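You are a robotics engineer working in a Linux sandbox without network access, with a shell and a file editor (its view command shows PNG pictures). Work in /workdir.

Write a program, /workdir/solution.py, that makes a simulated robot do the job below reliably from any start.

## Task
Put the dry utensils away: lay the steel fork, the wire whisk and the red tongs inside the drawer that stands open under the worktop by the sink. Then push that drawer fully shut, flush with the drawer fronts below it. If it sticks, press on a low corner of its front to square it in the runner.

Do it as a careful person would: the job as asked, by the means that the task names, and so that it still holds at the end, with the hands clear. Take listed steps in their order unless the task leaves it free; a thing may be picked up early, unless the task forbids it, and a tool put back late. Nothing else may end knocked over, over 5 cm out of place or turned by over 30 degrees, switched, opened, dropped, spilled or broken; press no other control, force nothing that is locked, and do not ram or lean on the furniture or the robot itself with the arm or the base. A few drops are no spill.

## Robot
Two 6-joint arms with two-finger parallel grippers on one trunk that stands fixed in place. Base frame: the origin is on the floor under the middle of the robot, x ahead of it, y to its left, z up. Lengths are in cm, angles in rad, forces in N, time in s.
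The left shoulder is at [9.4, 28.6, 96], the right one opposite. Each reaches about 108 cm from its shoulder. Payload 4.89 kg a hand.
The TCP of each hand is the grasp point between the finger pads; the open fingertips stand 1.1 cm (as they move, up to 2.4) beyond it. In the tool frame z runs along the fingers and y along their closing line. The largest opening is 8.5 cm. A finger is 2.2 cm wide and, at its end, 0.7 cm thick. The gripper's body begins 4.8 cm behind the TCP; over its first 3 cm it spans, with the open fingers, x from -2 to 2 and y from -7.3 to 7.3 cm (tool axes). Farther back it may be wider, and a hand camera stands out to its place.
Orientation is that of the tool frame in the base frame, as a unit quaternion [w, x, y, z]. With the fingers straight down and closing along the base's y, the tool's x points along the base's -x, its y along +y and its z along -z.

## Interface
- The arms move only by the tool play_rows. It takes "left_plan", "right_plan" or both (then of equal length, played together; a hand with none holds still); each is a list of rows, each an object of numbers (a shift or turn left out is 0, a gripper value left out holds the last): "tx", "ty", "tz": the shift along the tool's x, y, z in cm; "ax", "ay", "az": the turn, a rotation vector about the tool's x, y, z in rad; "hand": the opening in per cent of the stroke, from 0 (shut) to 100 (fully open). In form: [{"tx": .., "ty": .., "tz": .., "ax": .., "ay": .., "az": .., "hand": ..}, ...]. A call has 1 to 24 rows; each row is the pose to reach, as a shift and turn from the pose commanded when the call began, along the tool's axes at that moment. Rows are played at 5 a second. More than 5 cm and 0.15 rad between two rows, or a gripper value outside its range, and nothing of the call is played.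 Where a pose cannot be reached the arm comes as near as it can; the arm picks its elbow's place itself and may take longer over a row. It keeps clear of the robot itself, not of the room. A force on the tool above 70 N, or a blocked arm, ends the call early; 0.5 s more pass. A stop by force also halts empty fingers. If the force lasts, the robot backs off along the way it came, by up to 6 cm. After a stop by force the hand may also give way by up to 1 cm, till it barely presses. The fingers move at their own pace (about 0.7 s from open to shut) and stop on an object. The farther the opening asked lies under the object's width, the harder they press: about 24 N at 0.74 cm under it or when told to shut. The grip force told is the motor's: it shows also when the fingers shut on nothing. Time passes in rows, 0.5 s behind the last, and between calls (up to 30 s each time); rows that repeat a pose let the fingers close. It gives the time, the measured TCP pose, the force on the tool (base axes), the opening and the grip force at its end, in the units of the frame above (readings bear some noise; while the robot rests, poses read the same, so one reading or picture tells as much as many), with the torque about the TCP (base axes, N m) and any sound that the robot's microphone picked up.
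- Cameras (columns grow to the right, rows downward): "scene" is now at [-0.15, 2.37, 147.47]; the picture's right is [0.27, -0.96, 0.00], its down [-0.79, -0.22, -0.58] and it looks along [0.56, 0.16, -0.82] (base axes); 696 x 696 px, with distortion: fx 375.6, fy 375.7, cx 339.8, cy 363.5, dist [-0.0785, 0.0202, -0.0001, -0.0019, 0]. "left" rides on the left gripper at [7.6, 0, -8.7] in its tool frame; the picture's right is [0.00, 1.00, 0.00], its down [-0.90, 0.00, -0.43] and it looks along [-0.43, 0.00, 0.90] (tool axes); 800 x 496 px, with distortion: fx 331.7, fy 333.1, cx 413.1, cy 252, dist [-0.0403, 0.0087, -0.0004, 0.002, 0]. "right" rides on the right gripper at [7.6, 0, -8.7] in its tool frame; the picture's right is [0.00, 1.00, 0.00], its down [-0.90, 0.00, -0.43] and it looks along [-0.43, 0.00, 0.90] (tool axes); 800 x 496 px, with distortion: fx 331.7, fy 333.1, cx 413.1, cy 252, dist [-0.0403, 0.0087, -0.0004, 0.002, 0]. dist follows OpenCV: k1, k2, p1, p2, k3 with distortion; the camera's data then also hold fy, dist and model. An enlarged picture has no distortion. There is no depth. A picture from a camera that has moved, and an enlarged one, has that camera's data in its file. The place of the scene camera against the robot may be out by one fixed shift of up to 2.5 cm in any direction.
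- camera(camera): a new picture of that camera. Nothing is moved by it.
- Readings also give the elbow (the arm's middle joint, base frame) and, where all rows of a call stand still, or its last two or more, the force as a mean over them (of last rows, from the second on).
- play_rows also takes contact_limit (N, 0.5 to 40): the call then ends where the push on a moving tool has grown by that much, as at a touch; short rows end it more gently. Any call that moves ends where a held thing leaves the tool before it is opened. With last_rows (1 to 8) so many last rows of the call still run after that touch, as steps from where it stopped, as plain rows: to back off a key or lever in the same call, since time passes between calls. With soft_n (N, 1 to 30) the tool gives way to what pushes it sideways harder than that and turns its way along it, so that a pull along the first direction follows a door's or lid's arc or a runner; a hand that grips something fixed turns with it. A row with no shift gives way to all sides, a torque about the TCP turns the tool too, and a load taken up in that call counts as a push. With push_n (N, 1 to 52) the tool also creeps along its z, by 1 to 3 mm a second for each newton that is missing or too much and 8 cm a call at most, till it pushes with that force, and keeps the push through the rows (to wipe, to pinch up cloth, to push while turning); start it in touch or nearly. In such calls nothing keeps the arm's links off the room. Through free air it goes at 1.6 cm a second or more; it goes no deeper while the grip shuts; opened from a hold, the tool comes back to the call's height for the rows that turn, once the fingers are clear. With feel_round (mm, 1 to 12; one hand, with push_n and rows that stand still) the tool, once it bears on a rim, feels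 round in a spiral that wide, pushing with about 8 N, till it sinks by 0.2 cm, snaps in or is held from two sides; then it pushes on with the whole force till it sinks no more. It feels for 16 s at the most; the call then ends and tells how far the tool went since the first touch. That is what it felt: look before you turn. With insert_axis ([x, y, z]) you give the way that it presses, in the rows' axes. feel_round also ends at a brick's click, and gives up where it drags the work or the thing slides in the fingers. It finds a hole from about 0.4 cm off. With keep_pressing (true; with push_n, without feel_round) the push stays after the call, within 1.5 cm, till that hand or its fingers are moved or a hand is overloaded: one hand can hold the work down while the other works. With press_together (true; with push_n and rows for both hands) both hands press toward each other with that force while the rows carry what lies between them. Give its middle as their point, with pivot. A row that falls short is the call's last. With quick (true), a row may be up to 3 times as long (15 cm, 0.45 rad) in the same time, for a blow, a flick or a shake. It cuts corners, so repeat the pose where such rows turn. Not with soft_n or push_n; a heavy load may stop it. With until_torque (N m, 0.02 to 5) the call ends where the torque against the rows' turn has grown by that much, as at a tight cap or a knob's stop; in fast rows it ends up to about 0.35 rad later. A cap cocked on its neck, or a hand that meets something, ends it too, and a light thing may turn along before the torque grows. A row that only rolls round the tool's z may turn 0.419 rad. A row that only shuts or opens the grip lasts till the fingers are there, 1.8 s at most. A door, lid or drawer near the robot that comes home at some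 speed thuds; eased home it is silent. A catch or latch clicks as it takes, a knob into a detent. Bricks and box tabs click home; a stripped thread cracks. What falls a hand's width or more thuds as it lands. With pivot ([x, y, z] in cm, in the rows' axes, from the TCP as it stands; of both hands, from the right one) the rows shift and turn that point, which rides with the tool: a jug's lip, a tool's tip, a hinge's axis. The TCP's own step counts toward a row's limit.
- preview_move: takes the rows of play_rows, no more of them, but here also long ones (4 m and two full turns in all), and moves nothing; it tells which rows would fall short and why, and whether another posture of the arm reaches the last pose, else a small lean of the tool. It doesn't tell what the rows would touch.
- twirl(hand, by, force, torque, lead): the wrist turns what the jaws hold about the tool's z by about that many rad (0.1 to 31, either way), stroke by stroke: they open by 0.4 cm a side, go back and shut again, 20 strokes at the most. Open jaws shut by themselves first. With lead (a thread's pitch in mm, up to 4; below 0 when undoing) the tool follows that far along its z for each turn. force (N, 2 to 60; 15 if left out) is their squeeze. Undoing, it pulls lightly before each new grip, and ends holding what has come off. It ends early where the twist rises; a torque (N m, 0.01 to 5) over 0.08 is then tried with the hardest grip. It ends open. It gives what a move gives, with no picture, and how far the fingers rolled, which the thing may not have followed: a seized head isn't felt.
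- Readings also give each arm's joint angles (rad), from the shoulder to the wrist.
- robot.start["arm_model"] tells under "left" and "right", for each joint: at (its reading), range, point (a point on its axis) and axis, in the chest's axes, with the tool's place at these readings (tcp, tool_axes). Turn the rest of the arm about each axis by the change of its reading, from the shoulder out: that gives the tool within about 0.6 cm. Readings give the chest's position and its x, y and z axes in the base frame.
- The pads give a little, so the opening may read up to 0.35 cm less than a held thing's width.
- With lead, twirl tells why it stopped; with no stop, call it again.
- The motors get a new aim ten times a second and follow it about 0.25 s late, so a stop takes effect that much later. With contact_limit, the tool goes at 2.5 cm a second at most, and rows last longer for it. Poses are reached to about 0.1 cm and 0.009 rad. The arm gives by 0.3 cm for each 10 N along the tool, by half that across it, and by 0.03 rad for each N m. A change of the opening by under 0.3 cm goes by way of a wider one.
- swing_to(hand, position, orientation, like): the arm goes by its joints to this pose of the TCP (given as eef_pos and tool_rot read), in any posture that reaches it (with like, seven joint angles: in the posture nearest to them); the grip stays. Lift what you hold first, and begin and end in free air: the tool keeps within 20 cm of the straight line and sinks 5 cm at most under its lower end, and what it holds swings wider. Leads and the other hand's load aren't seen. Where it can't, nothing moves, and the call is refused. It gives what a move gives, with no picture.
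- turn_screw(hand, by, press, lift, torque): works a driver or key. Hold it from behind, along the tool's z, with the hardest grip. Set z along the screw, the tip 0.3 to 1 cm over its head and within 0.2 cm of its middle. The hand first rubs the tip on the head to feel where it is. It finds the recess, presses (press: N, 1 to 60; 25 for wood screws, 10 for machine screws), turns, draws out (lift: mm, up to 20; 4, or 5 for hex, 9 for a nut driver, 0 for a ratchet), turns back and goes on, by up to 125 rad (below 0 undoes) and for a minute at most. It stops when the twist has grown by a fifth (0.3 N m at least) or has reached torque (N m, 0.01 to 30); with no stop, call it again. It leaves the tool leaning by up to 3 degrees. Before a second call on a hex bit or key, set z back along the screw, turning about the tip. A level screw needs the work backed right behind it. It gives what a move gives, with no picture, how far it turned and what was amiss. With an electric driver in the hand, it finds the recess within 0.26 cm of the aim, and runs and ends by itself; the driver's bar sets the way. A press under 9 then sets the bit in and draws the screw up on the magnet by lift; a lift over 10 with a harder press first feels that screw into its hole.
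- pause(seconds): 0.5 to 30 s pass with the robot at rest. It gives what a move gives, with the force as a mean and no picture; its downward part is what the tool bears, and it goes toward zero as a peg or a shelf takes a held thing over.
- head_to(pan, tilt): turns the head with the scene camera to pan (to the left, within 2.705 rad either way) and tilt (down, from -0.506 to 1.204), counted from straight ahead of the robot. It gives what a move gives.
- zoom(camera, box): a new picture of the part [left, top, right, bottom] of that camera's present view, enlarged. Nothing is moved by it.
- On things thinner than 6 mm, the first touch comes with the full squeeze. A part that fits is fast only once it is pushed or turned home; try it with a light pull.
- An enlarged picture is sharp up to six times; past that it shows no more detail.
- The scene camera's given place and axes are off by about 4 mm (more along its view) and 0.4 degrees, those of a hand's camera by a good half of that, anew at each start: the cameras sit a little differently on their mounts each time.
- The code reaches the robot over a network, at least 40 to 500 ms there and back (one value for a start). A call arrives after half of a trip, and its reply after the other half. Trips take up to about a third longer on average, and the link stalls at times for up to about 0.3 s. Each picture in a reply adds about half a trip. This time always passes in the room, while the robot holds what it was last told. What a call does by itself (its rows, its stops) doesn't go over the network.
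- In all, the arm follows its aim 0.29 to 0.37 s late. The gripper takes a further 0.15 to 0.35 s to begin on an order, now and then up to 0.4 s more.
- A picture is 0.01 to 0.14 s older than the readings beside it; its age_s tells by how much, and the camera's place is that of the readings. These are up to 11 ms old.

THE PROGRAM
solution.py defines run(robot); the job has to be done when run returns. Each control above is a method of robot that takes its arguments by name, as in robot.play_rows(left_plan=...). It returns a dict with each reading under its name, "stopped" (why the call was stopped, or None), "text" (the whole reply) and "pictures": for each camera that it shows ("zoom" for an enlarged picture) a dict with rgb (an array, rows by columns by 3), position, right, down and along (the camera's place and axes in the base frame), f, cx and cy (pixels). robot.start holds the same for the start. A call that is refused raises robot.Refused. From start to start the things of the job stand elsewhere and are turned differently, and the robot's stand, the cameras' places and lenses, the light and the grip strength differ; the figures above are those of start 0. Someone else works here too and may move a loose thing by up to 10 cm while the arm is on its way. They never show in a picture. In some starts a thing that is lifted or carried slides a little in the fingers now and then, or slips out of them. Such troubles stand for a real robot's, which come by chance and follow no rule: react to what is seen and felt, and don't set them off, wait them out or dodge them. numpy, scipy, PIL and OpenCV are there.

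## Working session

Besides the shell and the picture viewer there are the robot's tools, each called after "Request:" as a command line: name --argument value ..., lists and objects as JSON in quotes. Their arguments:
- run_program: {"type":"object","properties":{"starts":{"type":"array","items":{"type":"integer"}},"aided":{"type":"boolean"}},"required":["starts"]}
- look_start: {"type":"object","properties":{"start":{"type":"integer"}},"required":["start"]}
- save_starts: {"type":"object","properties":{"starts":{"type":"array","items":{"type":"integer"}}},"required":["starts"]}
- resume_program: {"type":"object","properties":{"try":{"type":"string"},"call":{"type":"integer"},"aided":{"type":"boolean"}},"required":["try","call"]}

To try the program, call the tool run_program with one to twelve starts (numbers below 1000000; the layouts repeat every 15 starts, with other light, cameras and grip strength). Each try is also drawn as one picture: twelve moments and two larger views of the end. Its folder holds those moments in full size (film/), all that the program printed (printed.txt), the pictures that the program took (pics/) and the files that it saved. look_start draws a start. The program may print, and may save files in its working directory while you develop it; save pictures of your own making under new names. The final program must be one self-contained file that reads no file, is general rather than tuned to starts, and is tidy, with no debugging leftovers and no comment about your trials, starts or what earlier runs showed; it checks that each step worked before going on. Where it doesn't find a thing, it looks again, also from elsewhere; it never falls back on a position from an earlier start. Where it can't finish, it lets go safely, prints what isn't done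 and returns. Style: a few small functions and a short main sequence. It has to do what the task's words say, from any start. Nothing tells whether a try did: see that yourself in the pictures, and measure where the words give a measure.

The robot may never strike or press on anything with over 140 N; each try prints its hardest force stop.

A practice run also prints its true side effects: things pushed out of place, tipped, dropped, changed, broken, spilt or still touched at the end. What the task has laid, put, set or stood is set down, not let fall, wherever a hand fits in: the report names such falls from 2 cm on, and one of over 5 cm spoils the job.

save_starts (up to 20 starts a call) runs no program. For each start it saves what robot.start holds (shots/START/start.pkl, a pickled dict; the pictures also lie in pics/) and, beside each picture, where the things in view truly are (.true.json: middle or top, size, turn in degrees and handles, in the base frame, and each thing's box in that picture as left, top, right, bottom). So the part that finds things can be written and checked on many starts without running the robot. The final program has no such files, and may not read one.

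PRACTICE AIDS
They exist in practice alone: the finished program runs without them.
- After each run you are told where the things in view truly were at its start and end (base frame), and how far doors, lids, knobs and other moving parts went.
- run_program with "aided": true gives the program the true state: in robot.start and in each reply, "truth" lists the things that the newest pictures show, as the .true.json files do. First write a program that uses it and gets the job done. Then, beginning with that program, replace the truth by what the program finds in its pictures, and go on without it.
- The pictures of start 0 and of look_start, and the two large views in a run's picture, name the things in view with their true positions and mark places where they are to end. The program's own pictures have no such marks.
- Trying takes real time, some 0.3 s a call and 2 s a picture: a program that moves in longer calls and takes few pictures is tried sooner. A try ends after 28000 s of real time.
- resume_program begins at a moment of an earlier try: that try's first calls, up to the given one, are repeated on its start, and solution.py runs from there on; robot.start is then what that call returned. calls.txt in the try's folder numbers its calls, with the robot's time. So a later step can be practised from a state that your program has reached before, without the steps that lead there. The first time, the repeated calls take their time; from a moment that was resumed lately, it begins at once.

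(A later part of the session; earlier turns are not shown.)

```bash
cd /workdir; sed -n 1,520p dev/main.py
```

```text
"""Lays the fork, the whisk and the tongs in the open drawer by the sink, then pushes it shut."""
import contextlib
import itertools
from dataclasses import dataclass

import cv2
import numpy as np
from numpy.lib.stride_tricks import sliding_window_view
from scipy.ndimage import maximum_filter
from scipy.spatial.transform import Rotation

# The kitchen frame has its origin on the floor under the worktop's front edge, in the middle of
# the drawer: x runs along the edge to the right, y into the cupboard, z up. Lengths are in cm.
WORKTOP, WORKTOP_UNDERSIDE, OVERHANG, WORKTOP_END = 91.0, 88.0, 4.0, 33.0
FLOOR, RIM, INNER, OUTER = 76.8, 84.4, 25.65, 26.85      # the drawer's box: heights, half widths
FRONT_LOW, FRONT_TOP, FRONT_HALF, FRONT_THICK = 73.5, 86.8, 29.8, 1.8
BAR_HEIGHT, BAR_HALF, BAR_STAND = 80.5, 10.0, 3.8        # the drawer's handle
RACK_X, RACK_Y, RACK_HEIGHT = 21.0, 16.0, 12.5           # the dish rack: half sides, height

UPPER_ARM, FOREARM, WRIST_SIDE, WRIST_LINK, HAND_LENGTH = 42.5, 39.2, 13.3, 10.0, 24.2
ROBOT_BODY = [[-13, 16, -56, 56, 70, 80], [-5, 3, -3, 3, 80, 140], [-10, 6, -8, 8, 140, 160]]
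FULL_OPENING, EMPTY_GRIP = 8.5, 0.25
FINGERS_DOWN = np.diag([-1.0, 1.0, -1.0])
UP = np.array([0.0, 0.0, 1.0])
AHEAD, RAISE = np.eye(6)[1:3]                            # changes of a pose: toward the cupboard, upward

SURE_FIT, GOOD_FIT, FAIR_FIT = 0.75, 0.62, 0.55          # scores: beyond doubt, found, found where expected
VIEWPOINTS = ((0, 0), (-20, -8), (20, -8))               # where to look from, beside the place looked at


@dataclass(frozen=True)
class Utensil:
    """Sizes along the utensil's own x, which runs from its middle toward its head."""
    name: str
    profile: tuple      # (x, half width, height of the centre line)
    grips: tuple        # where it may be held, the balance point first
    grip_width: float   # what the fingers read when they hold it
    opening: float      # of the fingers, to take it
    roll_cost: float    # how badly it takes a hand that leans across it
    spot: tuple         # where its middle should come to lie in the drawer

    def line(self, xs, share=1.0, beside=0.0):
        """Points on its outline, on a share of it, or beside it."""
        x, half, height = np.transpose(self.profile)
        return np.column_stack([xs, share * np.interp(xs, x, half) + beside, np.interp(xs, x, height)])

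    def balls(self, places):
        """Balls [x, y, z, radius] that cover it where it lies at these places."""
        x, half, height = self.line(np.linspace(self.profile[0][0], self.profile[-1][0], 15)).T
        centres = places[..., None, :3] + x[:, None] * level(places[..., None, 3]) + np.outer(height, UP)
        return with_radii(centres, half)


FORK = Utensil('fork', ((-9.6, 0.55, 0.3), (-5, 0.5, 0.8), (1, 0.35, 1.1), (4.3, 1.2, 0.4), (7, 1.2, 0.6),
                        (9.8, 1.15, 2.0)), (-1.3, 0.7, -3.8), 0.8, 3.2, 12.0, (-15.5, -12))
WHISK = Utensil('whisk', ((-13, 1.05, 1.05), (-2.2, 1.05, 1.8), (-1, 0.55, 1.9), (2, 1.0, 2.1), (7, 2.25, 2.45),
                          (10, 2.65, 2.65), (12.5, 2.2, 2.8), (14.3, 0.8, 2.95)),
                (-4, -6, -8), 2.0, 5.2, 3.0, (8, -8))
TONGS = Utensil('tongs', ((-13.6, 0.8, 1.5), (-10.5, 1.0, 1.5), (13.2, 3.5, 1.5)), (-1, -3, 1), 1.3, 7.0, 6.0,
                (7, -15.5))
UTENSILS = (FORK, WHISK, TONGS)


class Trouble(Exception):
    """A step did not work; the text says why."""


# ---------------------------------------------------------------- geometry
# A pose of a hand is [x, y, z, lean about x, lean about y, yaw]. A place of a thing or a frame is
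# [x, y, z of what it lies on, heading]. An area is [x0, x1, y0, y1, z].

def wrap(angle):
    return (angle + np.pi) % (2 * np.pi) - np.pi


def unit(v):
    return v / np.maximum(np.linalg.norm(v, axis=-1, keepdims=True), 1e-9)


def level(angle):
    """The level unit vector with this heading."""
    return np.stack([np.cos(angle), np.sin(angle), np.zeros_like(angle)], -1)


def turn(angle):
    return Rotation.from_rotvec(np.multiply.outer(angle, UP)).as_matrix()


def same_place(a, b):
    return np.linalg.norm(a[:3] - b[:3]) < 2 and abs(wrap(a[3] - b[3])) < 0.2


def from_frame(frame, points):
    return points @ turn(frame[3]).T + frame[:3]


def into_frame(frame, points):
    return (points - frame[:3]) @ turn(frame[3])


def tool_axes(pose):
    return Rotation.from_rotvec(pose[..., 3:] * [1, 1, 0]).as_matrix() @ turn(pose[..., 5]) @ FINGERS_DOWN


def pose_from(position, axes):
    lean = unit(np.cross(-UP, axes[:, 2])) * np.arccos(np.clip(-axes[2, 2], -1, 1))
    upright = Rotation.from_rotvec(-lean).as_matrix() @ axes @ FINGERS_DOWN
    return np.array([*position, *lean[:2], np.arctan2(upright[1, 0], upright[0, 0])])


def backed_off(pose, by):
    return np.concatenate([pose[..., :3] - by * tool_axes(pose)[..., 2], pose[..., 3:]], -1)


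def raised_to(pose, height):
    return pose + RAISE * max(height - pose[2], 0)


def steps(start, goal, shift, rotation):
    count = max(np.linalg.norm(goal[:3] - start[:3]) / shift, np.linalg.norm(goal[3:] - start[3:]) / rotation)
    return np.linspace(start, goal, int(count) + 2)[1:]


def tip_length(opening):
    """How far the fingertips stand beyond the TCP."""
    return np.interp(opening, [0, 2, 3.5, 5, 7, 8.5], [2.35, 2.37, 2.28, 2.09, 1.63, 1.1])


def fingertips(opening):
    return np.array([[x, y * (opening / 2 + 0.7), tip_length(opening)] for x in (-1.1, 1.1) for y in (-1, 1)])


def hand_balls(opening):
    """Balls in the tool frame that cover the hand above its fingertips, the lowest two first."""
    gap = opening / 2
    finger = [(gap + 0.4, tip_length(opening) - 1.6, 0.9), (gap + 1, -1.5, 1.3), (gap + 2.2, -3.5, 1.6),
              (5.4, -6.5, 1.9)]
    return np.array([(0, side * y, z, r) for y, z, r in finger for side in (-1, 1)]
                    + [(0, 0, -z, 4.3) for z in (11, 15, 19, 23, 27)] + [(8.4, 0, -10.4, 2.2), (-4.3, 0, -10.5, 2.4)])


def hand_outlines(opening):
    """Corners in the tool frame of the parts of the hand that its own camera sees."""
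    gap, tip = opening / 2, tip_length(opening)
    pad = [(gap - 0.25, tip + 0.3), (gap + 1.1, tip + 0.3), (gap - 0.25, tip - 4.2), (gap + 1.7, tip - 4.2)]
    link = [(gap - 0.3, tip - 3.6), (gap + 2.6, tip - 3.6), (7.6, -6.2), (1.2, -7)]
    palm = [(0, -4.3), (4, -4.3), (0, -7), (4, -7)]
    return np.array([[(x, side * y, z) for x in (-1.4, 1.4) for y, z in part]
                     for side in (-1, 1) for part in (pad, link, palm)])


def with_radii(centres, radii):
    return np.concatenate([centres, np.broadcast_to(radii, centres.shape[:-1])[..., None]], -1)


def gap_to_boxes(balls, boxes, frame=np.zeros(4)):
    """Least distance of each set of balls to boxes [x0, x1, y0, y1, z0, z1] that stand in a frame."""
    points, boxes = into_frame(frame, balls[..., :3])[..., None, :], np.array(boxes, float)
    out = np.maximum(boxes[:, 0::2] - points, points - boxes[:, 1::2])
    distance = np.linalg.norm(np.maximum(out, 0), axis=-1) + np.minimum(out.max(-1), 0)
    return (distance - balls[..., 3:]).min((-1, -2))


def gap_to_balls(balls, others):
    distance = np.linalg.norm(balls[..., None, :3] - others[:, :3], axis=-1)
    return (distance - balls[..., 3:] - others[:, 3]).min((-1, -2))


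# ---------------------------------------------------------------- what things look like
# A pattern is a list of parts that must all fit. A part is an array of marks [x, y, z, direction,
# weights]; the weights ask for an edge in that direction, for any texture, and for red.

EDGE, TEXTURE, RED = np.eye(3)


def marks(weights, *lines, spacing=0.8, slant=None):
    """Marks along polylines; with slant, they ask for edges that spread from the x axis at that angle."""
    rows = []
    for line in lines:
        for a, b in zip(np.array(line), np.array(line[1:])):
            count = max(round(np.linalg.norm(b - a) / spacing), 1)
            direction = np.arctan2(*(b - a)[1::-1]) if slant is None else slant * np.sign(a[1])
            rows += [[*(a + (b - a) * (k + 0.5) / count), direction] for k in range(count)]
    return np.hstack([rows, np.tile(weights / len(rows), (len(rows), 1))])


def mirrored(part, flip=(1, -1)):
    return part * [*flip, 1, -1, 1, 1, 1]


def both_sides(*parts):
    half = np.vstack(parts) * [1, 1, 1, 1, 0.5, 0.5, 0.5]
    return np.vstack([half, mirrored(half)])


def bare_beside(thing, xs):
    return marks(-0.3 * TEXTURE, thing.line(xs, beside=1.3), spacing=1.2)


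def fork_pattern():
    line = FORK.line
    shoulder = marks(1.7 * EDGE, line([1.8, 4]), spacing=0.4, slant=np.pi / 4)
    return [both_sides(marks(1.1 * EDGE, line([-9.3, -5], 0.8)), bare_beside(FORK, [-9, -5]),
                       marks(-0.6 * EDGE, line([-12, -10.2], 0.8))),
            both_sides(marks(1.1 * EDGE, line([-4, 1.2], 0.8)), bare_beside(FORK, [-4, 1])),
            shoulder, mirrored(shoulder),
            both_sides(marks(0.7 * EDGE + 0.4 * TEXTURE, line([5.4, 7, 9.4]), line([5.4, 7, 9.4], 0.33)),
                       bare_beside(FORK, [5, 9]), marks(-0.6 * EDGE, line([10.6, 12.4], 0.6)))]


def whisk_pattern():
    line = WHISK.line
    return [both_sides(marks(1.3 * EDGE, line([-12.4, -2.8]), line([-12.4, -2.8], 0.6), spacing=1.2),
                       marks(0.4 * EDGE, [(-13.1, 0, 1.2), (-13.1, 0.6, 1.2)], [(-2, 0, 2.2), (-2, 0.5, 2.2)]),
                       bare_beside(WHISK, [-12.4, -2.8]), marks(-0.4 * EDGE, line([-15.5, -13.5]))),
            both_sides(marks(1.2 * EDGE, line([-1, 2, 4], 0.5)), bare_beside(WHISK, [-1, 2, 4])),
            both_sides(marks(2.4 * EDGE, line([1, 2, 7]), line([1, 2, 7], 0.6), slant=np.pi / 4)),
            both_sides(marks(1.3 * EDGE, line([5, 7, 10, 12], 0.85), line([5, 7, 10, 12], 0.3)),
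                       bare_beside(WHISK, [5, 7, 10, 12.5])),
            both_sides(marks(1.6 * EDGE, line([11.5, 12.5, 14], 0.9), line([11.5, 12.5, 14], 0.5), slant=-np.pi / 4))]


def tongs_pattern():
    line = TONGS.line
    arm = np.vstack([marks(RED, line([-10.6, 3.4], beside=-0.2)), marks(-0.4 * RED, line([4.2, 7.4], beside=-0.2)),
                     marks(-0.5 * RED, line([-10, 3], beside=1.7), spacing=1.5)])
    tips = both_sides(marks(RED, line([8.3, 13.2], beside=-0.2)),
                      marks(-0.5 * RED, line([8, 13], 0.2), line([14, 15.5])))
    return [arm, mirrored(arm), tips]


def drawer_pattern():
    """Seen at the height of its rim, from the middle of its face."""
    top, bar = FRONT_TOP - RIM, BAR_HEIGHT - RIM
    side = marks(EDGE, *([(x, 3, 0), (x, 20, 0)] for x in (INNER, OUTER)), spacing=2)
    front = marks(EDGE, *([(0, y, top), (FRONT_HALF, y, top)] for y in (0, FRONT_THICK)),
                  [(0, 3, 0), (INNER, 3, 0)], spacing=3)
    handle = marks(EDGE, *([(-BAR_HALF, y - BAR_STAND, bar), (BAR_HALF, y - BAR_STAND, bar)] for y in (-0.5, 0.5)),
                   spacing=2)
    return [side, mirrored(side, (-1, 1)), front, mirrored(front, (-1, 1)), handle]


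def worktop_edge_pattern():
    return [marks(EDGE, *([(x, 0, z - RIM), (x + 25, 0, z - RIM)] for z in (WORKTOP, WORKTOP_UNDERSIDE)), spacing=2)
            for x in (-25, 0)]


def rack_pattern():
    """Its upper rim."""
    x, y = RACK_X - 0.3, RACK_Y - 0.3
    side, front = (marks(EDGE, line, spacing=1.5) for line in ([(x, 2 - y, 0), (x, y - 2, 0)],
                                                               [(2 - x, -y, 0), (x - 2, -y, 0)]))
    return [side, mirrored(side, (-1, 1)), front, mirrored(front)]


PATTERNS = {FORK: fork_pattern(), WHISK: whisk_pattern(), TONGS: tongs_pattern()}


# ---------------------------------------------------------------- finding patterns in pictures

class Picture:
    """A camera's picture, placed in the kitchen frame; outlines are of what hides parts of it."""

    def __init__(self, data, base, outlines=()):
        self.data, self.rgb = data, data['rgb']
        self.eye = from_frame(base, data['position'])
        self.axes = turn(base[3]) @ np.column_stack([data[name] for name in ('right', 'down', 'along')])
        self.clear = np.ones(self.rgb.shape[:2], np.float32)
        for outline in outlines:
            cv2.fillConvexPoly(self.clear, cv2.convexHull(self.pixels(outline).astype(np.int32)), 0)

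    def pixels(self, points):
        data, seen = self.data, (points - self.eye) @ self.axes
        x, y = np.moveaxis(np.clip(seen[..., :2] / np.maximum(seen[..., 2:], 0.1), -2, 2), -1, 0)
        k1, k2, p1, p2, k3 = data.get('dist', np.zeros(5))
        r2 = x * x + y * y
        radial = 1 + r2 * (k1 + r2 * (k2 + r2 * k3))
        x, y = x * radial + 2 * p1 * x * y + p2 * (r2 + 2 * x * x), y * radial + 2 * p2 * x * y + p1 * (r2 + 2 * y * y)
        return np.float32(np.stack([data['cx'] + data['f'] * x, data['cy'] + data.get('fy', data['f']) * y], -1))


class Layer:
    """What a picture shows just above a level surface; with steel, only slender, colourless things."""

    def __init__(self, picture, z, steel=False, in_sight=None):
        self.picture, self.z, self.in_sight = picture, z, in_sight
        self.faint, self.clear = 0.028 if steel else 0.012, picture.clear
        tint = np.log(np.float32(picture.rgb) + 8)
        tint -= tint.mean(-1, keepdims=True)
        tint -= np.median(tint[::8, ::8], (0, 1))
        grey = cv2.cvtColor(picture.rgb, cv2.COLOR_RGB2GRAY)
        shade = np.log(np.float32(grey) + 30)
        if steel:
            size = 2 * min(int(2.35 * picture.data['f'] / (picture.eye[2] - z)), 100) + 1
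            shade -= np.log(np.float32(cv2.medianBlur(grey, size)) + 30)
            self.clear = self.clear * ~maximum_filter(cv2.GaussianBlur(np.ptp(tint, axis=-1), (0, 0), 1.5) > 0.65, 7)
        down, across = np.gradient(cv2.GaussianBlur(shade, (0, 0), 0.7))
        red = np.clip((tint[..., 0] - tint[..., 1:].max(-1) - 0.5) / 0.4, 0, 1)
        self.features = np.dstack([across**2, across * down, down**2, red])

    def in_view(self, points):
        clear = cv2.remap(self.clear, self.picture.pixels(points), None, cv2.INTER_NEAREST)
        return clear * self.in_sight(points) if self.in_sight else clear

    def shown(self, pattern, place):
        """As much of the pattern as is in view when it lies at this place."""
        parts = []
        for part in pattern:
            seen = self.in_view(from_frame(place, part[None, :, :3]))[0] > 0
            share = np.maximum(part[seen, 4:], 0).sum() / np.maximum(part[:, 4:], 0).sum()
            if share > 0.35:
                parts.append(np.hstack([part[seen, :4], part[seen, 4:] / share]))
        return parts or pattern

    def maps(self, features, points):
        """Over a level grid of points: edge direction (as a doubled angle), texture, red, and what is in view."""
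        pixels = self.picture.pixels(points)
        uu, uv, vv, red = cv2.split(cv2.remap(features, pixels, None, cv2.INTER_LINEAR))
        by_y, by_x = np.gradient(pixels, axis=(0, 1))
        u, v = np.moveaxis(by_x + 1j * by_y, -1, 0)
        total = uu * abs(u)**2 + 2 * uv * (u * v.conj()).real + vv * abs(v)**2
        texture = (uu + vv) / (uu + vv + self.faint**2)
        edge = -(uu * u * u + 2 * uv * u * v + vv * v * v) / (total + 1e-9) * texture
        return np.float32([edge.real, edge.imag, texture, red, np.ones_like(red)]) * self.in_view(points)

    def scores(self, pattern, xs, ys, headings):
        """How well the pattern fits, from 0 to about 1, for each heading, y and x of its origin."""
        cell, every = xs[1] - xs[0], np.vstack(pattern)
        reach = int(np.linalg.norm(every[:, :2], axis=1).max() / cell) + 2
        x, y = np.meshgrid(*(v[0] + cell * np.arange(-reach, len(v) + reach) for v in (xs, ys)))
        heights, storey = np.unique(np.round(every[:, 2] / 0.4) * 0.4, return_inverse=True)
        distance = np.linalg.norm(self.picture.eye - [xs.mean(), ys.mean(), self.z])
        features = cv2.GaussianBlur(self.features, (0, 0), max(0.37 * cell * self.picture.data['f'] / distance, 0.7))
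        maps = np.array([self.maps(features, np.dstack([x, y, np.full_like(x, self.z + h)])) for h in heights])
        windows = sliding_window_view(maps, (len(ys), len(xs)), axis=(2, 3))
        in_part = np.repeat(np.eye(len(pattern)), [len(part) for part in pattern], 1)
        share = in_part * np.maximum(every[:, 4:], 0).sum(1)
        result = []
        for heading in headings:
            column, row, _ = np.round(every[:, :3] @ turn(heading).T / cell).astype(int).T + reach
            weights = np.hstack([every[:, 4:5] * level(2 * (every[:, 3] + heading))[:, :2], every[:, 5:]])
            fit = np.tensordot(np.float32(in_part[..., None] * weights), windows[storey, :4, row, column], 2)
            in_view = np.tensordot(np.float32(share / share.sum(1)[:, None]), windows[storey, 4, row, column], 1)
            result.append(np.exp(np.log(np.clip(fit / np.maximum(in_view, 0.7), 0, 1) + 0.05).mean(0)))
        return np.array(result)

    def match(self, pattern, area, headings=(-np.pi, np.pi), cell=0.5):
        """The score and place of the pattern's best fit within the area."""
        step = 1.5 * cell / np.linalg.norm(np.vstack(pattern)[:, :2], axis=1).max()
        xs, ys, angles = np.arange(*area[:2], cell), np.arange(*area[2:4], cell), np.arange(*headings, 1.5 * step)
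        coarse = self.scores(pattern, xs, ys, angles)
        peaks, near, fits = np.argwhere(coarse == maximum_filter(coarse, 5)), np.linspace(-2, 2, 13), []
        for k, row, column in peaks[np.argsort(-coarse[tuple(peaks.T)])[:5]]:
            x, y, angle = xs[column] + cell * near, ys[row] + cell * near, angles[k] + 0.75 * step * near[::2]
            fine = self.scores(pattern, x, y, angle)
            weight = np.maximum(fine - 0.96 * fine.max(), 0)
            angle, y, x = (np.average(v, weights=weight) for v in np.meshgrid(angle, y, x, indexing='ij'))
            fits.append((fine.max(), np.array([x, y, self.z, wrap(angle)])))
        return max(fits, key=lambda fit: fit[0])


# ---------------------------------------------------------------- the robot in the kitchen

class World:
    """The robot's newest readings and what has been seen of the kitchen, in the kitchen frame."""

    def __init__(self, robot):
        self.robot, self.readings = robot, dict(robot.start)
        self.base = np.zeros(4)     # the place of the robot's base frame
        self.face = None            # the y of the drawer's face
        self.rack = None
        self.places = {}
        self.arms = [Arm(self, 'left'), Arm(self, 'right')]

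    def call(self, control, **arguments):
        try:
            reply = getattr(self.robot, control)(**arguments)
        except self.robot.Refused as refusal:
            raise Trouble(f'{control} was refused: {refusal}') from refusal
        self.readings.update(reply)
        return reply

    def furniture(self, with_drawer):
        """Boxes to keep out of: worktop, cupboard, side wall, the back of the worktop, the tap, the drawer."""
        face = self.face
        fixed = [[-300, 300, 0, 99, WORKTOP_UNDERSIDE, WORKTOP], [-300, 300, OVERHANG, 99, 0, WORKTOP],
                 [WORKTOP_END, 300, -300, 300, 0, 300], [-300, 300, 46, 300, 0, 300], [-300, -62, 32, 99, 0, 131]]
        drawer = [[-FRONT_HALF, FRONT_HALF, face, face + FRONT_THICK, FRONT_LOW, FRONT_TOP],
                  [-BAR_HALF, BAR_HALF, face - BAR_STAND - 0.6, face, BAR_HEIGHT - 0.6, BAR_HEIGHT + 0.6],
                  [-OUTER, OUTER, face, face + 3, FLOOR, RIM], [-OUTER, OUTER, face, 9, FRONT_LOW, FLOOR],
                  [-OUTER, -INNER, face, 9, FLOOR, RIM], [INNER, OUTER, face, 9, FLOOR, RIM]]
        return fixed + drawer if with_drawer else fixed

    def in_sight(self, points, eye, but):
        """Which points on the worktop or in the drawer nothing known hides from the eye."""
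        def at_height(z):
            return points + (eye - points) * (z - points[..., 2:]) / (eye[2] - points[..., 2:])
        if points[..., 2].min() > RIM:
            shown = (at_height(WORKTOP)[..., 1] > 0.3) & (points[..., 0] < WORKTOP_END)
            for z in np.linspace(0, RACK_HEIGHT + 0.5, 4) if self.rack is not None else ():
                shown &= (abs(into_frame(self.rack, at_height(WORKTOP + z))) > [RACK_X + 0.5, RACK_Y + 0.5, 99]).any(-1)
        else:
            shown = ((at_height(WORKTOP)[..., 1] < 0) & (at_height(FRONT_TOP)[..., 1] > self.face + FRONT_THICK)
                     & (abs(at_height(RIM)[..., 0]) < INNER) & (abs(at_height(FLOOR)[..., 0]) < INNER - 1)
                     & (at_height(FLOOR)[..., 1] > self.face + 4))
        for thing, place in self.places.items():
            if thing is not but and but is not TONGS:
                x, half, _ = np.transpose(thing.profile)
                local = into_frame(place, at_height(place[2] + 1.5))
                shown &= abs(local[..., 1]) > np.interp(local[..., 0], x, half + 0.7, left=-1, right=-1)
        return shown


class Arm:
    def __init__(self, world, side):
        self.world, self.side, self.inward = world, side, 1 if side == 'right' else -1
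        self.mount = np.add(world.readings['chest position'], world.readings['arm_model'][side]['point'][0])
        self.camera, pose = Picture(world.readings['pictures'][side], world.base), self.pose()
        self.camera.eye = (self.camera.eye - pose[:3]) @ tool_axes(pose)     # from here on in the tool frame
        self.camera.axes = tool_axes(pose).T @ self.camera.axes

    @property
    def other(self):
        return next(arm for arm in self.world.arms if arm is not self)

    @property
    def opening(self):
        return self.world.readings[f'{self.side}_grip_width']

    def pose(self):
        readings, base = self.world.readings, self.world.base
        w, x, y, z = readings[f'{self.side}_tool_rot']
        axes = turn(base[3]) @ Rotation.from_quat([x, y, z, w]).as_matrix()
        return self.unwound(pose_from(from_frame(base, readings[f'{self.side}_eef_pos']), axes))

    def joints(self, pose):
        """Where the arm's joints stand for poses of the hand, and whether it can take these poses."""
        axes, mount = tool_axes(pose), from_frame(self.world.base, self.mount)
        wrist = pose[..., :3] - HAND_LENGTH * axes[..., 2]
        x, y, _ = np.moveaxis(wrist - mount, -1, 0)
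        bearing = np.arctan2(y, x) - self.inward * np.arcsin(np.minimum(WRIST_SIDE / np.hypot(x, y), 1))
        left = level(bearing + np.pi / 2)
        link = np.cross(axes[..., 2], left)
        forearm_end = wrist - WRIST_LINK * unit(link) - self.inward * WRIST_SIDE * left
        out, up = ((forearm_end - mount) * level(bearing)).sum(-1), forearm_end[..., 2] - mount[2]
        span = np.hypot(out, up)
        bend = np.arccos(np.minimum((span**2 + UPPER_ARM**2 - FOREARM**2) / (2 * span * UPPER_ARM), 1))
        rise = (np.arctan2(up, out) + bend)[..., None]
        elbow = mount + UPPER_ARM * (level(bearing) * np.cos(rise) + UP * np.sin(rise))
        twist = np.arctan2(-(link * axes[..., 1]).sum(-1), -(link * axes[..., 0]).sum(-1))
        able = ((span < UPPER_ARM + FOREARM - 0.8) & (span > 20) & (out > 3) & (np.abs(twist) < 2.92)
                & (np.linalg.norm(link, axis=-1) > 0.4))
        yaw = self.world.base[3] + wrap(bearing - self.world.base[3]) + twist
        return dict(mount=mount, elbow=elbow, forearm_end=forearm_end, wrist=wrist, link=unit(link),
                    inward=self.inward * left, yaw=yaw, span=span, able=able)

    def unwound(self, pose):
        """The same pose, with its yaw counted within the wrist's range."""
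        yaw = self.joints(pose)['yaw']
        return np.concatenate([pose[..., :5], (yaw + wrap(pose[..., 5] - yaw))[..., None]], -1)

    def balls(self, poses, in_hand):
        """Balls that cover the links, and the given balls of the tool frame, at each of the poses."""
        j = self.joints(poses)
        corner = j['forearm_end'] + WRIST_SIDE * j['inward']
        links = [(j['elbow'] + 14 * j['inward'], j['mount'] + 14 * j['inward'], 5, 7.0),
                 (j['elbow'], j['forearm_end'], 7, 5.5), (j['forearm_end'] - 2 * j['inward'], corner, 4, 5.0),
                 (corner - 2 * j['link'], j['wrist'], 3, 5.0)]
        hand = poses[:, None, :3] + in_hand[:, :3] @ tool_axes(poses).transpose(0, 2, 1)
        return np.hstack([with_radii(np.linspace(a, b, count, axis=1), radius) for a, b, count, radius in links]
                         + [with_radii(hand, in_hand[:, 3])])

    def room(self, poses, in_hand, but=None, with_drawer=True, with_other=False):
        """The clearance of arm and hand at each of the poses; far below 0 where it cannot go."""
        world, able, room = self.world, self.joints(poses)['able'], np.full(len(poses), -99.0)
        if able.any():
            balls = self.balls(poses[able], in_hand)
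            gaps = [gap_to_boxes(balls, world.furniture(with_drawer)), gap_to_boxes(balls, ROBOT_BODY, world.base) - 1]
            gaps += [gap_to_balls(balls, thing.balls(place)) + 0.5
                     for thing, place in world.places.items() if thing is not but and (with_drawer or place[2] > RIM)]
            if world.rack is not None:
                gaps.append(gap_to_boxes(balls, [[-RACK_X, RACK_X, -RACK_Y, RACK_Y, 0, RACK_HEIGHT]], world.rack))
            if with_other:
                other = self.other.balls(self.other.pose()[None], hand_balls(FULL_OPENING))[0]
                gaps.append(gap_to_balls(balls, other) - 3)
            room[able] = np.min(gaps, 0)
        return room

    def along(self, route, shift):
        """Poses on the straight lines between those of the route."""
        route = self.unwound(np.array(route))
        return np.vstack([route[:1]] + [steps(a, b, shift, 0.06 * shift) for a, b in zip(route, route[1:])])

    def route_room(self, route, in_hand, **options):
        return self.room(self.along(route, 2.0), in_hand, **options)

    def go(self, goal, shift=4.0, **options):
        """Moves in a straight line, by that shift a row; gives the reason if it was stopped."""
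        goal = self.unwound(goal)
        for _ in range(8):
            now = self.pose()
            poses, axes = steps(now, goal, shift, 0.03 * shift), tool_axes(now)
            moves = np.hstack([(poses[:, :3] - now[:3]) @ axes,
                               Rotation.from_matrix(axes.T @ tool_axes(poses)).as_rotvec()])
            rows = [dict(zip(('tx', 'ty', 'tz', 'ax', 'ay', 'az'), move.tolist())) for move in moves[:24]]
            stopped = self.world.call('play_rows', **{f'{self.side}_plan': rows}, **options)['stopped']
            if stopped or len(poses) <= 24:
                return stopped
        return 'it does not get there'

    def follow(self, *route, **options):
        for goal in route:
            stopped = self.go(goal, **options)
            if stopped or np.linalg.norm(self.pose()[:3] - goal[:3]) > 1.0:
                raise Trouble(f'the {self.side} hand was held up: {stopped or "it fell short"}')

    def grip(self, opening):
        if abs(opening - self.opening) > 0.2:
            self.world.call('play_rows', **{f'{self.side}_plan': [{'hand': float(100 * opening / FULL_OPENING)}]})
```

```bash
cd /workdir; sed -n 520,1100p dev/main.py
```

```text
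    def route_to(self, goal):
        """Poses that lead the empty hand to the goal: straight, or raised and by a detour."""
        now, goal, routes = self.pose(), self.unwound(goal), [[goal]]
        for height in (108, 118, 130, 98):
            a, b = raised_to(now, height), raised_to(goal, height)
            detours = [np.array([x, y, height, 0, 0, (a[5] + b[5]) / 2]) for x in (-5, -25, -50) for y in (-5, -20)]
            routes += [[a, goal], [b, goal], [a, b, goal]] + [[a, detour, b, goal] for detour in detours]
        for margin, route in itertools.product((2.5, 1.0), routes):
            room = self.route_room([now] + route, hand_balls(self.opening), with_other=True)
            if room[-1] > 0 and room.min() > max(min(margin, room[0] - 0.5, room[-1] - 0.5), -50):
                return route
        raise Trouble(f'there is no clear way for the {self.side} hand')

    def make_way(self, poses):
        """Takes this hand up to where it is in the least way of the other, which is to go through the poses."""
        hand, now, base = hand_balls(FULL_OPENING), self.pose(), self.world.base
        bearings = base[3] + self.inward * np.radians(np.arange(-30, 61, 10))
        rests = np.array([[*(from_frame(base, self.mount) + reach * level(bearing))[:2], height, 0, 0, bearing]
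                          for reach in (24, 32, 40) for height in (128, 144) for bearing in bearings])
        rests = rests[self.room(rests, hand) > 2]
        gap = np.min([gap_to_balls(self.balls(rests, hand), balls) for balls in self.other.balls(poses, hand)], 0)
        distance = np.linalg.norm(rests[:, :3] - now[:3], axis=1)
        best = np.argmax(np.minimum(gap, 14) - 0.03 * distance)
        if distance[best] > 3:
            self.follow(*self.route_to(rests[best]))

    def travel(self, goal, *later):
        """Goes to the goal, after the other hand has made way for that and for the later poses."""
        self.other.make_way(self.along([self.pose(), goal, *later], 6.0))
        self.follow(*self.route_to(goal))

    def picture(self, of=None):
        """A picture by the hand's camera, enlarged to show these points if any are given."""
        pose = self.pose()
        if of is None:
            data = self.world.call('camera', camera=self.side)['pictures'][self.side]
        else:
            pixels = self.camera.pixels((of - pose[:3]) @ tool_axes(pose))
            box = np.clip([pixels.min(0) - 15, pixels.max(0) + 15], 0, self.camera.clear.shape[::-1])
            data = self.world.call('zoom', camera=self.side, box=box.astype(int).ravel().tolist())['pictures']['zoom']
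        return Picture(data, self.world.base, pose[:3] + hand_outlines(self.opening) @ tool_axes(pose).T)


# ---------------------------------------------------------------- looking

def plan_view(arm, corners, viewpoint):
    """The cost and pose for a picture that shows all the corners, clear of the fingers."""
    middle, camera = corners.mean(0), arm.camera
    away = np.arctan2(*(middle - from_frame(arm.world.base, arm.mount))[1::-1])
    lean, swing, yaw, distance = np.array(list(itertools.product(
        np.radians(np.arange(-10, 61, 10)), (0, -0.7, 0.7), np.radians([90, 65, 115, 40, 0]), np.arange(34, 75, 5)))).T
    poses = np.column_stack([np.tile(middle, (len(lean), 1)),
                             -lean[:, None] * level(away + swing + np.pi / 2)[:, :2], yaw])
    axes = tool_axes(poses)
    sight = axes @ camera.axes @ unit(np.array([0, -0.27, 1]))
    poses[:, :3] -= distance[:, None] * sight + axes @ camera.eye
    across, down = np.moveaxis(camera.pixels((corners - poses[:, None, :3]) @ axes) / camera.clear.shape[::-1], -1, 0)
    usable = ((abs(across - 0.5) < 0.46) & (down > 0.04) & (down < 0.58)).all(1) & (poses[:, 2] > WORKTOP + 18)
    usable[usable] = arm.room(poses[usable], hand_balls(FULL_OPENING)) > 3
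    aside = np.linalg.norm(distance[:, None] * sight[:, :2] + viewpoint, axis=1)
    cost = np.where(usable, distance + aside + 0.1 * np.linalg.norm(poses[:, :3] - arm.pose()[:3], axis=1), np.inf)
    return cost.min(), arm, poses[cost.argmin()]


def look_over(world, area, viewpoints=VIEWPOINTS):
    """Pictures of the area from one viewpoint after another, each by the hand that is best placed for it."""
    corners = np.array([[x, y, area[4]] for x in area[:2] for y in area[2:4]], float)
    for viewpoint in viewpoints:
        cost, arm, pose = min((plan_view(arm, corners, viewpoint) for arm in world.arms), key=lambda view: view[0])
        if np.isfinite(cost):
            try:
                arm.travel(pose)
                arm.grip(FULL_OPENING)
                yield arm.picture(of=corners)
            except Trouble as trouble:
                print(f'Leaving out a view, because {trouble}.')


def fit_drawer(world, picture, area, headings, cell):
    """Sets the kitchen frame by the drawer and the worktop's edge, if the picture shows both."""
    score, place = Layer(picture, RIM).match(drawer_pattern(), area, headings, cell)
    base = np.array([*into_frame(place, world.base[:3])[:2], 0, world.base[3] - place[3]])
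    turned = Picture(picture.data, base)
    ys = np.arange(12, 46, 0.2)
    edge = Layer(turned, RIM).scores(worktop_edge_pattern(), np.array([0, 0.2]), ys, [0])[0, :, 0]
    if min(score, edge.max()) > GOOD_FIT:
        world.face = -ys[edge.argmax()]
        world.base = base + [0, world.face, 0, 0]
    return min(score, edge.max()) > GOOD_FIT


def find_drawer(world):
    """Finds the drawer roughly with the head's camera, then exactly with a hand's."""
    for arm in world.arms:
        arm.go(raised_to(arm.pose(), 120))
    pan, tilt = world.readings['head pan, tilt']
    for aside, lower in ((0, 0), (-0.4, -0.15), (0.4, -0.15), (-0.8, 0), (0.8, 0)):
        if aside:
            world.call('head_to', pan=pan + aside, tilt=tilt + lower)
        picture = Picture(world.call('camera', camera='scene')['pictures']['scene'], world.base)
        if fit_drawer(world, picture, (15, 110, -90, 90), (-2.8, -0.35), 1.2):
            break
    else:
        raise Trouble('the open drawer was not found')
    face = world.face
    for picture in look_over(world, (-FRONT_HALF - 1, FRONT_HALF + 1, face - 4, 5, FRONT_TOP)):
        if fit_drawer(world, picture, (-4, 4, face - 4, face + 4), (-0.05, 0.06), 0.4):
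            return
    raise Trouble("the drawer was not found again by a hand's camera")


def find_rack(world):
    """Finds the dish rack, which hands must keep clear of and which hides things."""
    top = WORKTOP + RACK_HEIGHT - 0.3
    for picture in look_over(world, (-18, WORKTOP_END, 16, 56, top)):
        score, place = Layer(picture, top).match(rack_pattern(), (-15, 20, 25, 48), (-0.4, 0.4), 0.8)
        if score > GOOD_FIT:
            world.rack = np.array([*place[:2], WORKTOP, place[3]])
            return


def layer_for(world, picture, thing, z):
    return Layer(picture, z, thing is not TONGS, lambda points: world.in_sight(points, picture.eye, thing))


def find_again(world, picture, thing):
    """Notes the utensil's place, if the picture shows it near its last one."""
    x, y, z, heading = last = world.places[thing]
    layer = layer_for(world, picture, thing, z)
    score, place = layer.match(layer.shown(PATTERNS[thing], last), (x - 12, x + 12, y - 12, y + 12),
                               (heading - 0.8, heading + 0.8))
    if score > FAIR_FIT:
        world.places[thing] = place
    return score > FAIR_FIT


def survey(world, wanted, drawer_first=False, viewpoints=VIEWPOINTS):
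    """Looks over the worktop and the drawer, from one viewpoint after another, till these utensils are seen."""
    drawer = (-INNER, INNER, world.face + 3, 3, FLOOR)
    worktop = [(-18, 30, -2, 26, WORKTOP), (-54, -4, -2, 38, WORKTOP), (-38, 14, -2, 30, WORKTOP)]
    best = {thing: GOOD_FIT for thing in reversed(wanted)}      # the larger ones first: they hide the others
    world.places = {thing: place for thing, place in world.places.items() if thing not in wanted}
    for viewpoint in viewpoints:
        for area in [drawer] + worktop if drawer_first else worktop + [drawer]:
            for picture in look_over(world, area, [viewpoint]):
                for thing in reversed(UTENSILS):
                    if area is drawer and thing not in wanted and in_drawer(world, thing):
                        find_again(world, picture, thing)
                for thing in [thing for thing in best if best[thing] < SURE_FIT]:
                    score, place = layer_for(world, picture, thing, area[4]).match(PATTERNS[thing], area)
                    if score > best[thing]:
                        best[thing], world.places[thing] = score, place
            if min(best.values()) > SURE_FIT:
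                return
        if min(best.values()) > GOOD_FIT:
            return


def in_drawer(world, thing):
    return thing in world.places and world.places[thing][2] == FLOOR


# ---------------------------------------------------------------- planning a utensil's way

@dataclass
class Grasp:
    arm: Arm
    thing: Utensil
    place: np.ndarray   # where the utensil lay when the grasp was planned
    grip: float         # where along it the fingers take hold
    flip: float         # 0 or pi: the hand's yaw against the utensil's heading
    pitch: float        # the hand's lean along the utensil
    roll: float         # and across it

    def pose(self, places, upright=False):
        """The hand's pose on the utensil at these places, the shut fingertips just off the surface."""
        thing, heading = self.thing, places[..., 3]
        lean = (0 if upright else self.roll) * level(heading) + self.pitch * level(heading + np.pi / 2)
        pose = np.concatenate([places[..., :3] + self.grip * level(heading), lean[..., :2],
                               (heading + self.flip)[..., None]], -1)
        axes, height = tool_axes(pose), thing.line([self.grip])[0, 2]
        lift = 0.25 - (axes[..., 2, :] @ fingertips(thing.grip_width).T).min(-1)
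        return backed_off(pose + RAISE * height, ((lift - height) / -axes[..., 2, 2])[..., None])

    def awkwardness(self, failed):
        """Counts a leaning hand, a hold off the balance point, and likeness to grasps that failed at this place."""
        thing = self.thing
        likeness = sum(0.7 * (self.arm is old.arm and self.flip == old.flip) + 0.7 * (self.grip == old.grip)
                       for old in failed if same_place(old.place, self.place))
        return 3 * abs(self.pitch) + thing.roll_cost * abs(self.roll) + 0.6 * abs(self.grip - thing.grips[0]) + likeness

    def load(self):
        """Balls in the tool frame for the hand with the utensil in it."""
        pose, balls = self.pose(np.zeros(4), upright=True), self.thing.balls(np.zeros(4))
        held = with_radii((balls[:, :3] - pose[:3]) @ tool_axes(pose), balls[:, 3])
        return np.vstack([hand_balls(self.thing.grip_width), held])


def plan_laying(grasp):
    """The cost of the best place in the drawer for laying the utensil down with this grasp, and that place."""
    arm, thing, world = grasp.arm, grasp.thing, grasp.arm.world
    places = np.array([[x, y, FLOOR, heading] for x in range(-16, 17, 2) for y in np.arange(-6, world.face + 7, -1.0)
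                       for heading in np.radians(np.arange(0, 360, 45))])
    poses, open_hand = grasp.pose(places, upright=True), hand_balls(thing.opening - 1.2)
    room = np.full(len(places), 3.0)
    for other, place in world.places.items():
        if other is not thing:
            room = np.minimum(room, gap_to_balls(thing.balls(places), other.balls(place)) + 0.5)
    for height, in_hand in [(5, grasp.load()), (11, grasp.load()), (0, open_hand[2:]), (5, open_hand), (19, open_hand)]:
        left = room > 0.3
        if left.any():
            room[left] = np.minimum(room[left], arm.room(poses[left] + RAISE * height, in_hand, but=thing))
    turning = abs(arm.unwound(poses)[:, 5] - arm.unwound(grasp.pose(grasp.place))[5])
    off_spot = np.linalg.norm((places[:, :2] - thing.spot) * [1, 2], axis=1)
    cost = 0.15 * off_spot + 0.15 * turning + 3 / np.maximum(room, 0.1)
    cost[room <= 0.3] = np.inf
    return cost.min(), places[cost.argmin()]


def plan_carry(grasp, start, goal):
    """The clearance and poses of a low way over the worktop and the drawer, turning early if there is room."""
    arm, load, ways = grasp.arm, grasp.load(), []
    start, goal = arm.unwound(start), arm.unwound(goal)
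    tight = max(1.3 - arm.room(start[None] + RAISE * 5, load, but=grasp.thing)[0], 0)   # where it lies already
    crossings = [(x, y) for y in (5, 0, -6) for x in (*np.clip(start[0], (-14, -22), 14), goal[0])]
    for height, crossing, turned in itertools.product((5, 8, 12, 17), crossings, (1, 0.5, 0)):
        up, over = start + RAISE * height, raised_to(goal, start[2] + height)
        edge = np.array([*crossing, *(up + turned * (over - up))[2:]])
        route = [up, edge, over, goal + RAISE * 4] if start[2] > RIM else [up, over, goal + RAISE * 4]
        poses = arm.along(route, 2.0)
        allowance = np.interp(np.linalg.norm(poses[:, :2] - start[:2], axis=1), (0, 6), (min(tight, 3), 0))
        room = (arm.room(poses, load, but=grasp.thing) + allowance).min()
        ways.append((min(room, 1.2) - 0.03 * height, room, route))
        if room > 1.2:
            break
    return max(ways, key=lambda way: way[0])[1:]


def plan_grasp(world, thing, failed):
    """The best way to take the utensil that lets it be carried and laid too, and its place in the drawer."""
    place, best, layings = world.places[thing], (np.inf, None, None), {}
    pitches, rolls = (np.radians(np.union1d(leans, np.negative(leans)))
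                      for leans in ((0, 12, 25, 38, 50), (0, 6, 12, 18, 25, 35, 45)))
    grasps = [Grasp(*choice)
              for choice in itertools.product(world.arms, [thing], [place], thing.grips, (0, np.pi), pitches, rolls)]
    for cost, grasp in sorted(((grasp.awkwardness(failed), grasp) for grasp in grasps), key=lambda pair: pair[0]):
        if cost + 1.5 > best[0]:
            break
        arm, pose = grasp.arm, grasp.pose(place)
        poses = np.array([backed_off(pose, by) for by in (0.3, 4, 9, 13)] + [pose + RAISE * 6])
        room = arm.room(poses, hand_balls(thing.opening), but=thing).min()
        if room < 0.2:
            continue
        key = (arm, grasp.grip, grasp.flip, grasp.pitch)
        if key not in layings:
            layings[key] = plan_laying(grasp)
        laying_cost, goal = layings[key]
        stretch, way = max(arm.joints(poses)['span'].max() - 78, 0), arm.unwound(pose) - arm.pose()
        cost += laying_cost + 0.5 / min(room, 1.2) + 0.3 * stretch + 0.01 * np.linalg.norm(way * [1, 1, 1, 0, 0, 10])
        if cost < best[0] and plan_carry(grasp, pose, grasp.pose(goal, upright=True))[0] > 0.6:
            best = (cost, grasp, goal)
    if best[1] is None:
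        raise Trouble(f'no hand can take the {thing.name} from where it lies to the drawer')
    return best[1:]


# ---------------------------------------------------------------- putting a utensil away

def lies_still(grasp):
    """Looks once more: does the utensil lie where the hand expects it?"""
    world, thing = grasp.arm.world, grasp.thing
    expected = world.places[thing]
    if not find_again(world, grasp.arm.picture(), thing):
        raise Trouble(f'the {thing.name} is not seen where it lay')
    return same_place(expected, world.places[thing])


def line_up(grasp, goal):
    """Brings the hand close over the utensil; tells whether that stayed where it was meanwhile."""
    arm, thing = grasp.arm, grasp.thing
    pose = grasp.pose(grasp.place)
    arm.travel(backed_off(pose, 13), pose, *plan_carry(grasp, pose, grasp.pose(goal, upright=True))[1])
    arm.grip(FULL_OPENING)
    if not lies_still(grasp):
        return False
    arm.grip(thing.opening)
    arm.follow(backed_off(grasp.pose(arm.world.places[thing]), 5))
    if not lies_still(grasp):
        arm.follow(backed_off(arm.pose(), 8))
        return False
    return True


def take(grasp):
    """Feels for the surface beside the utensil and shuts the fingers on it."""
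    arm, thing = grasp.arm, grasp.thing
    place = arm.world.places[thing]
    pose = grasp.pose(place)
    arm.follow(backed_off(pose, 3.5))
    touched = arm.go(backed_off(pose, -1.6), shift=0.5, contact_limit=4)
    now = arm.pose()
    tips_height = now[2] + (fingertips(thing.opening) @ tool_axes(now)[2]).min() - place[2]
    if tips_height > 0.8:
        raise Trouble(f'a finger met something beside the {thing.name}')
    pose = pose + RAISE * (max(tips_height, -0.5) if touched else 0)
    if pose[2] < now[2] + 0.15:
        arm.follow(now + RAISE * 0.15)
        arm.grip(thing.opening - 1.5)
    arm.follow(pose)
    if not lies_still(grasp):
        raise Trouble(f'the {thing.name} has moved between the fingers')
    arm.grip(0)
    if arm.opening < EMPTY_GRIP:
        raise Trouble(f'the fingers missed the {thing.name}')


def set_down(grasp, pose):
    """Lowers the utensil till it rests; lets it go if it has come down to about this pose."""
    arm = grasp.arm
    for limit in (5, 6):
        arm.go(pose - RAISE, shift=0.5, contact_limit=limit)
        if arm.pose()[2] < pose[2] + 0.6:
            break
    if arm.opening < EMPTY_GRIP or arm.pose()[2] > pose[2] + 2:
        raise Trouble(f'the {grasp.thing.name} did not come down in the hand')
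    arm.follow(arm.pose() + RAISE * 0.1)
    arm.grip(grasp.thing.opening - 1.2)


def lay(grasp, goal):
    """Carries the utensil to its place in the drawer; if it cannot be laid there, takes it back."""
    arm, start, pose = grasp.arm, grasp.arm.pose(), grasp.pose(goal, upright=True)
    route, done = plan_carry(grasp, start, pose)[1], []
    try:
        for point in route:
            done.append(arm.pose())
            arm.follow(point, shift=2.5, **({'contact_limit': 8} if point is route[-1] else {}))
            if arm.opening < EMPTY_GRIP:
                raise Trouble(f'the {grasp.thing.name} slipped out')
        set_down(grasp, pose)
    except Trouble:
        arm.grip(0)
        if arm.opening > EMPTY_GRIP:
            arm.follow(*done[:0:-1], start + RAISE * 3, shift=2.5)
            set_down(grasp, start)
        raise
    arm.world.places[grasp.thing] = goal
    arm.follow(pose + RAISE * 19)
    arm.grip(FULL_OPENING)


def clear_hands(world):
    """Lowers whatever a hand still holds till it rests, lets it go, and lifts the hands."""
    for arm in world.arms:
        if EMPTY_GRIP < arm.opening and world.readings[f'{arm.side}_gripper_force'] > 4:
            arm.go(arm.pose() - RAISE * (arm.pose()[2] - FLOOR), shift=0.5, contact_limit=5)
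            arm.grip(arm.opening + 3)
        arm.grip(max(arm.opening, 3))
        if arm.pose()[2] < WORKTOP + 10:
            arm.go(raised_to(arm.pose(), WORKTOP + 12))


def put_away(world, thing):
    """Lays the utensil in the drawer and sees that it lies there; after a mishap, looks for it and tries again."""
    failed = []
    for _ in range(10):
        if thing not in world.places:
            return
        laid = False
        try:
            grasp, goal = plan_grasp(world, thing, failed)
        except Trouble as trouble:
            return print(f'Leaving it, because {trouble}.')
        try:
            if not line_up(grasp, goal):
                continue
            take(grasp)
            lay(grasp, goal)
            laid = True
            if find_again(world, grasp.arm.picture(), thing):
                return
        except Trouble as trouble:
            print(f'Looking again, because {trouble}.')
            failed.append(grasp)
            clear_hands(world)
        survey(world, [thing], laid, np.roll(VIEWPOINTS, len(failed) // 3, 0))
        if laid and in_drawer(world, thing):
            return


# ---------------------------------------------------------------- shutting the drawer

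def push_pose(x, y, z, lean, swing, yaw):
    """The pose in which the shut fingertips, leaning toward the cupboard, touch a front at y."""
    pose = np.array([x, y, z, *(lean * level(np.array(swing)))[:2], yaw + swing])
    tips = fingertips(0) @ tool_axes(pose).T
    pose[:3] -= [tips[:, 0].mean(), tips[:, 1].max(), tips[:, 2].mean()]
    return pose


def tips_at(arm):
    pose = arm.pose()
    return pose[1] + (fingertips(0) @ tool_axes(pose)[1]).max()


def plan_pushes(world, spots):
    """Arms and their poses, the best first, to push the drawer home at a spot (x, z) and feel the front below."""
    options, hand = [], hand_balls(0)
    ys = (world.face - 2, max(world.face - 1, -10), max(world.face - 1, OVERHANG - 1.5), OVERHANG)
    for arm, (rank, (x, z)), first, last, swing, yaw in itertools.product(
            world.arms, enumerate(spots), (0.3, 0.15, 0.8), (0.8, 1.05), (0, -0.45, 0.45, -0.9), (np.pi / 2, np.pi)):
        route = [push_pose(x, y, z, lean, swing, yaw) for y, lean in zip(ys, (first, last, last, last))]
        route = [backed_off(route[0], 10), *route, push_pose(x, OVERHANG, FRONT_LOW - 2.5, last, swing, yaw)]
        room = min(arm.route_room(route[:2], hand).min(), arm.route_room(route[1:], hand[4:], with_drawer=False).min())
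        if room > 0.5:
            options.append((0.3 * rank + abs(swing) + last + 0.1 * yaw + 2 / min(room, 2), arm, route))
    return [option[1:] for option in sorted(options, key=lambda option: option[0])]


def get_ready_to_push(world, spots):
    for arm, route in plan_pushes(world, spots):
        with contextlib.suppress(Trouble):
            arm.travel(*route)
            arm.grip(0)
            return arm, route[1:]
    raise Trouble('no hand can push on that part of the drawer')


def touch(arm, pose):
    """Feels lightly for a front at about this pose; gives its y."""
    arm.follow(pose - 2 * AHEAD)
    arm.go(pose + 1.5 * AHEAD, shift=0.2, contact_limit=3)
    y = tips_at(arm)
    arm.follow(pose - 2.5 * AHEAD)
    return y


def push(world, spots, force):
    """Pushes the drawer till it stops; gives how far its front then stands proud of the one below."""
    arm, (start, midway, nearly, home, below) = get_ready_to_push(world, spots)
    try:
        arm.follow(start, shift=2)
        for pose, shift in ((midway, 1), (nearly, 1), (home + 2 * AHEAD, 0.2)):
            if arm.go(pose, shift=shift, contact_limit=force):
                break
        world.face = min(tips_at(arm), OVERHANG)
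        if world.face < OVERHANG - 1.2:
            return OVERHANG - world.face
        front = touch(arm, home)
        return touch(arm, below) - front
    finally:
        arm.go(backed_off(arm.pose(), 12))


def shut_drawer(world):
    """Pushes beside the handle; if the drawer sticks, presses on its low corners in turn."""
    middle = [(x, z) for x in (-13, 13, -18, -23) for z in (80, 83)]
    left, right = ([(side * x, FRONT_LOW + z) for z in (2, 4) for x in (27, 24, 20)] for side in (-1, 1))
    for spots, force in ((middle, 20), (left, 30), (right, 30), (middle, 30), (left, 40), (right, 40), (middle, 40)):
        try:
            if push(world, spots, force) < 0.25:
                return True
        except Trouble as trouble:
            print(f'Trying another push, because {trouble}.')
    return False


def run(robot):
    world, shut = World(robot), False
    try:
        find_drawer(world)
        find_rack(world)
        for viewpoints in (VIEWPOINTS, VIEWPOINTS[::-1]):
            left = [thing for thing in UTENSILS if not in_drawer(world, thing)]
            if left:
                survey(world, left, viewpoints=viewpoints)
            for thing in left:
                put_away(world, thing)
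        if all(in_drawer(world, thing) for thing in UTENSILS):
            shut = shut_drawer(world)
    except Trouble as trouble:
        print(f'Stopped, because {trouble}.')
        clear_hands(world)
    for thing in UTENSILS:
        if not in_drawer(world, thing):
            print(f'Not done: the {thing.name} is not in the drawer.')
    print('The drawer is shut.' if shut else 'Not done: the drawer is not shut.')
```

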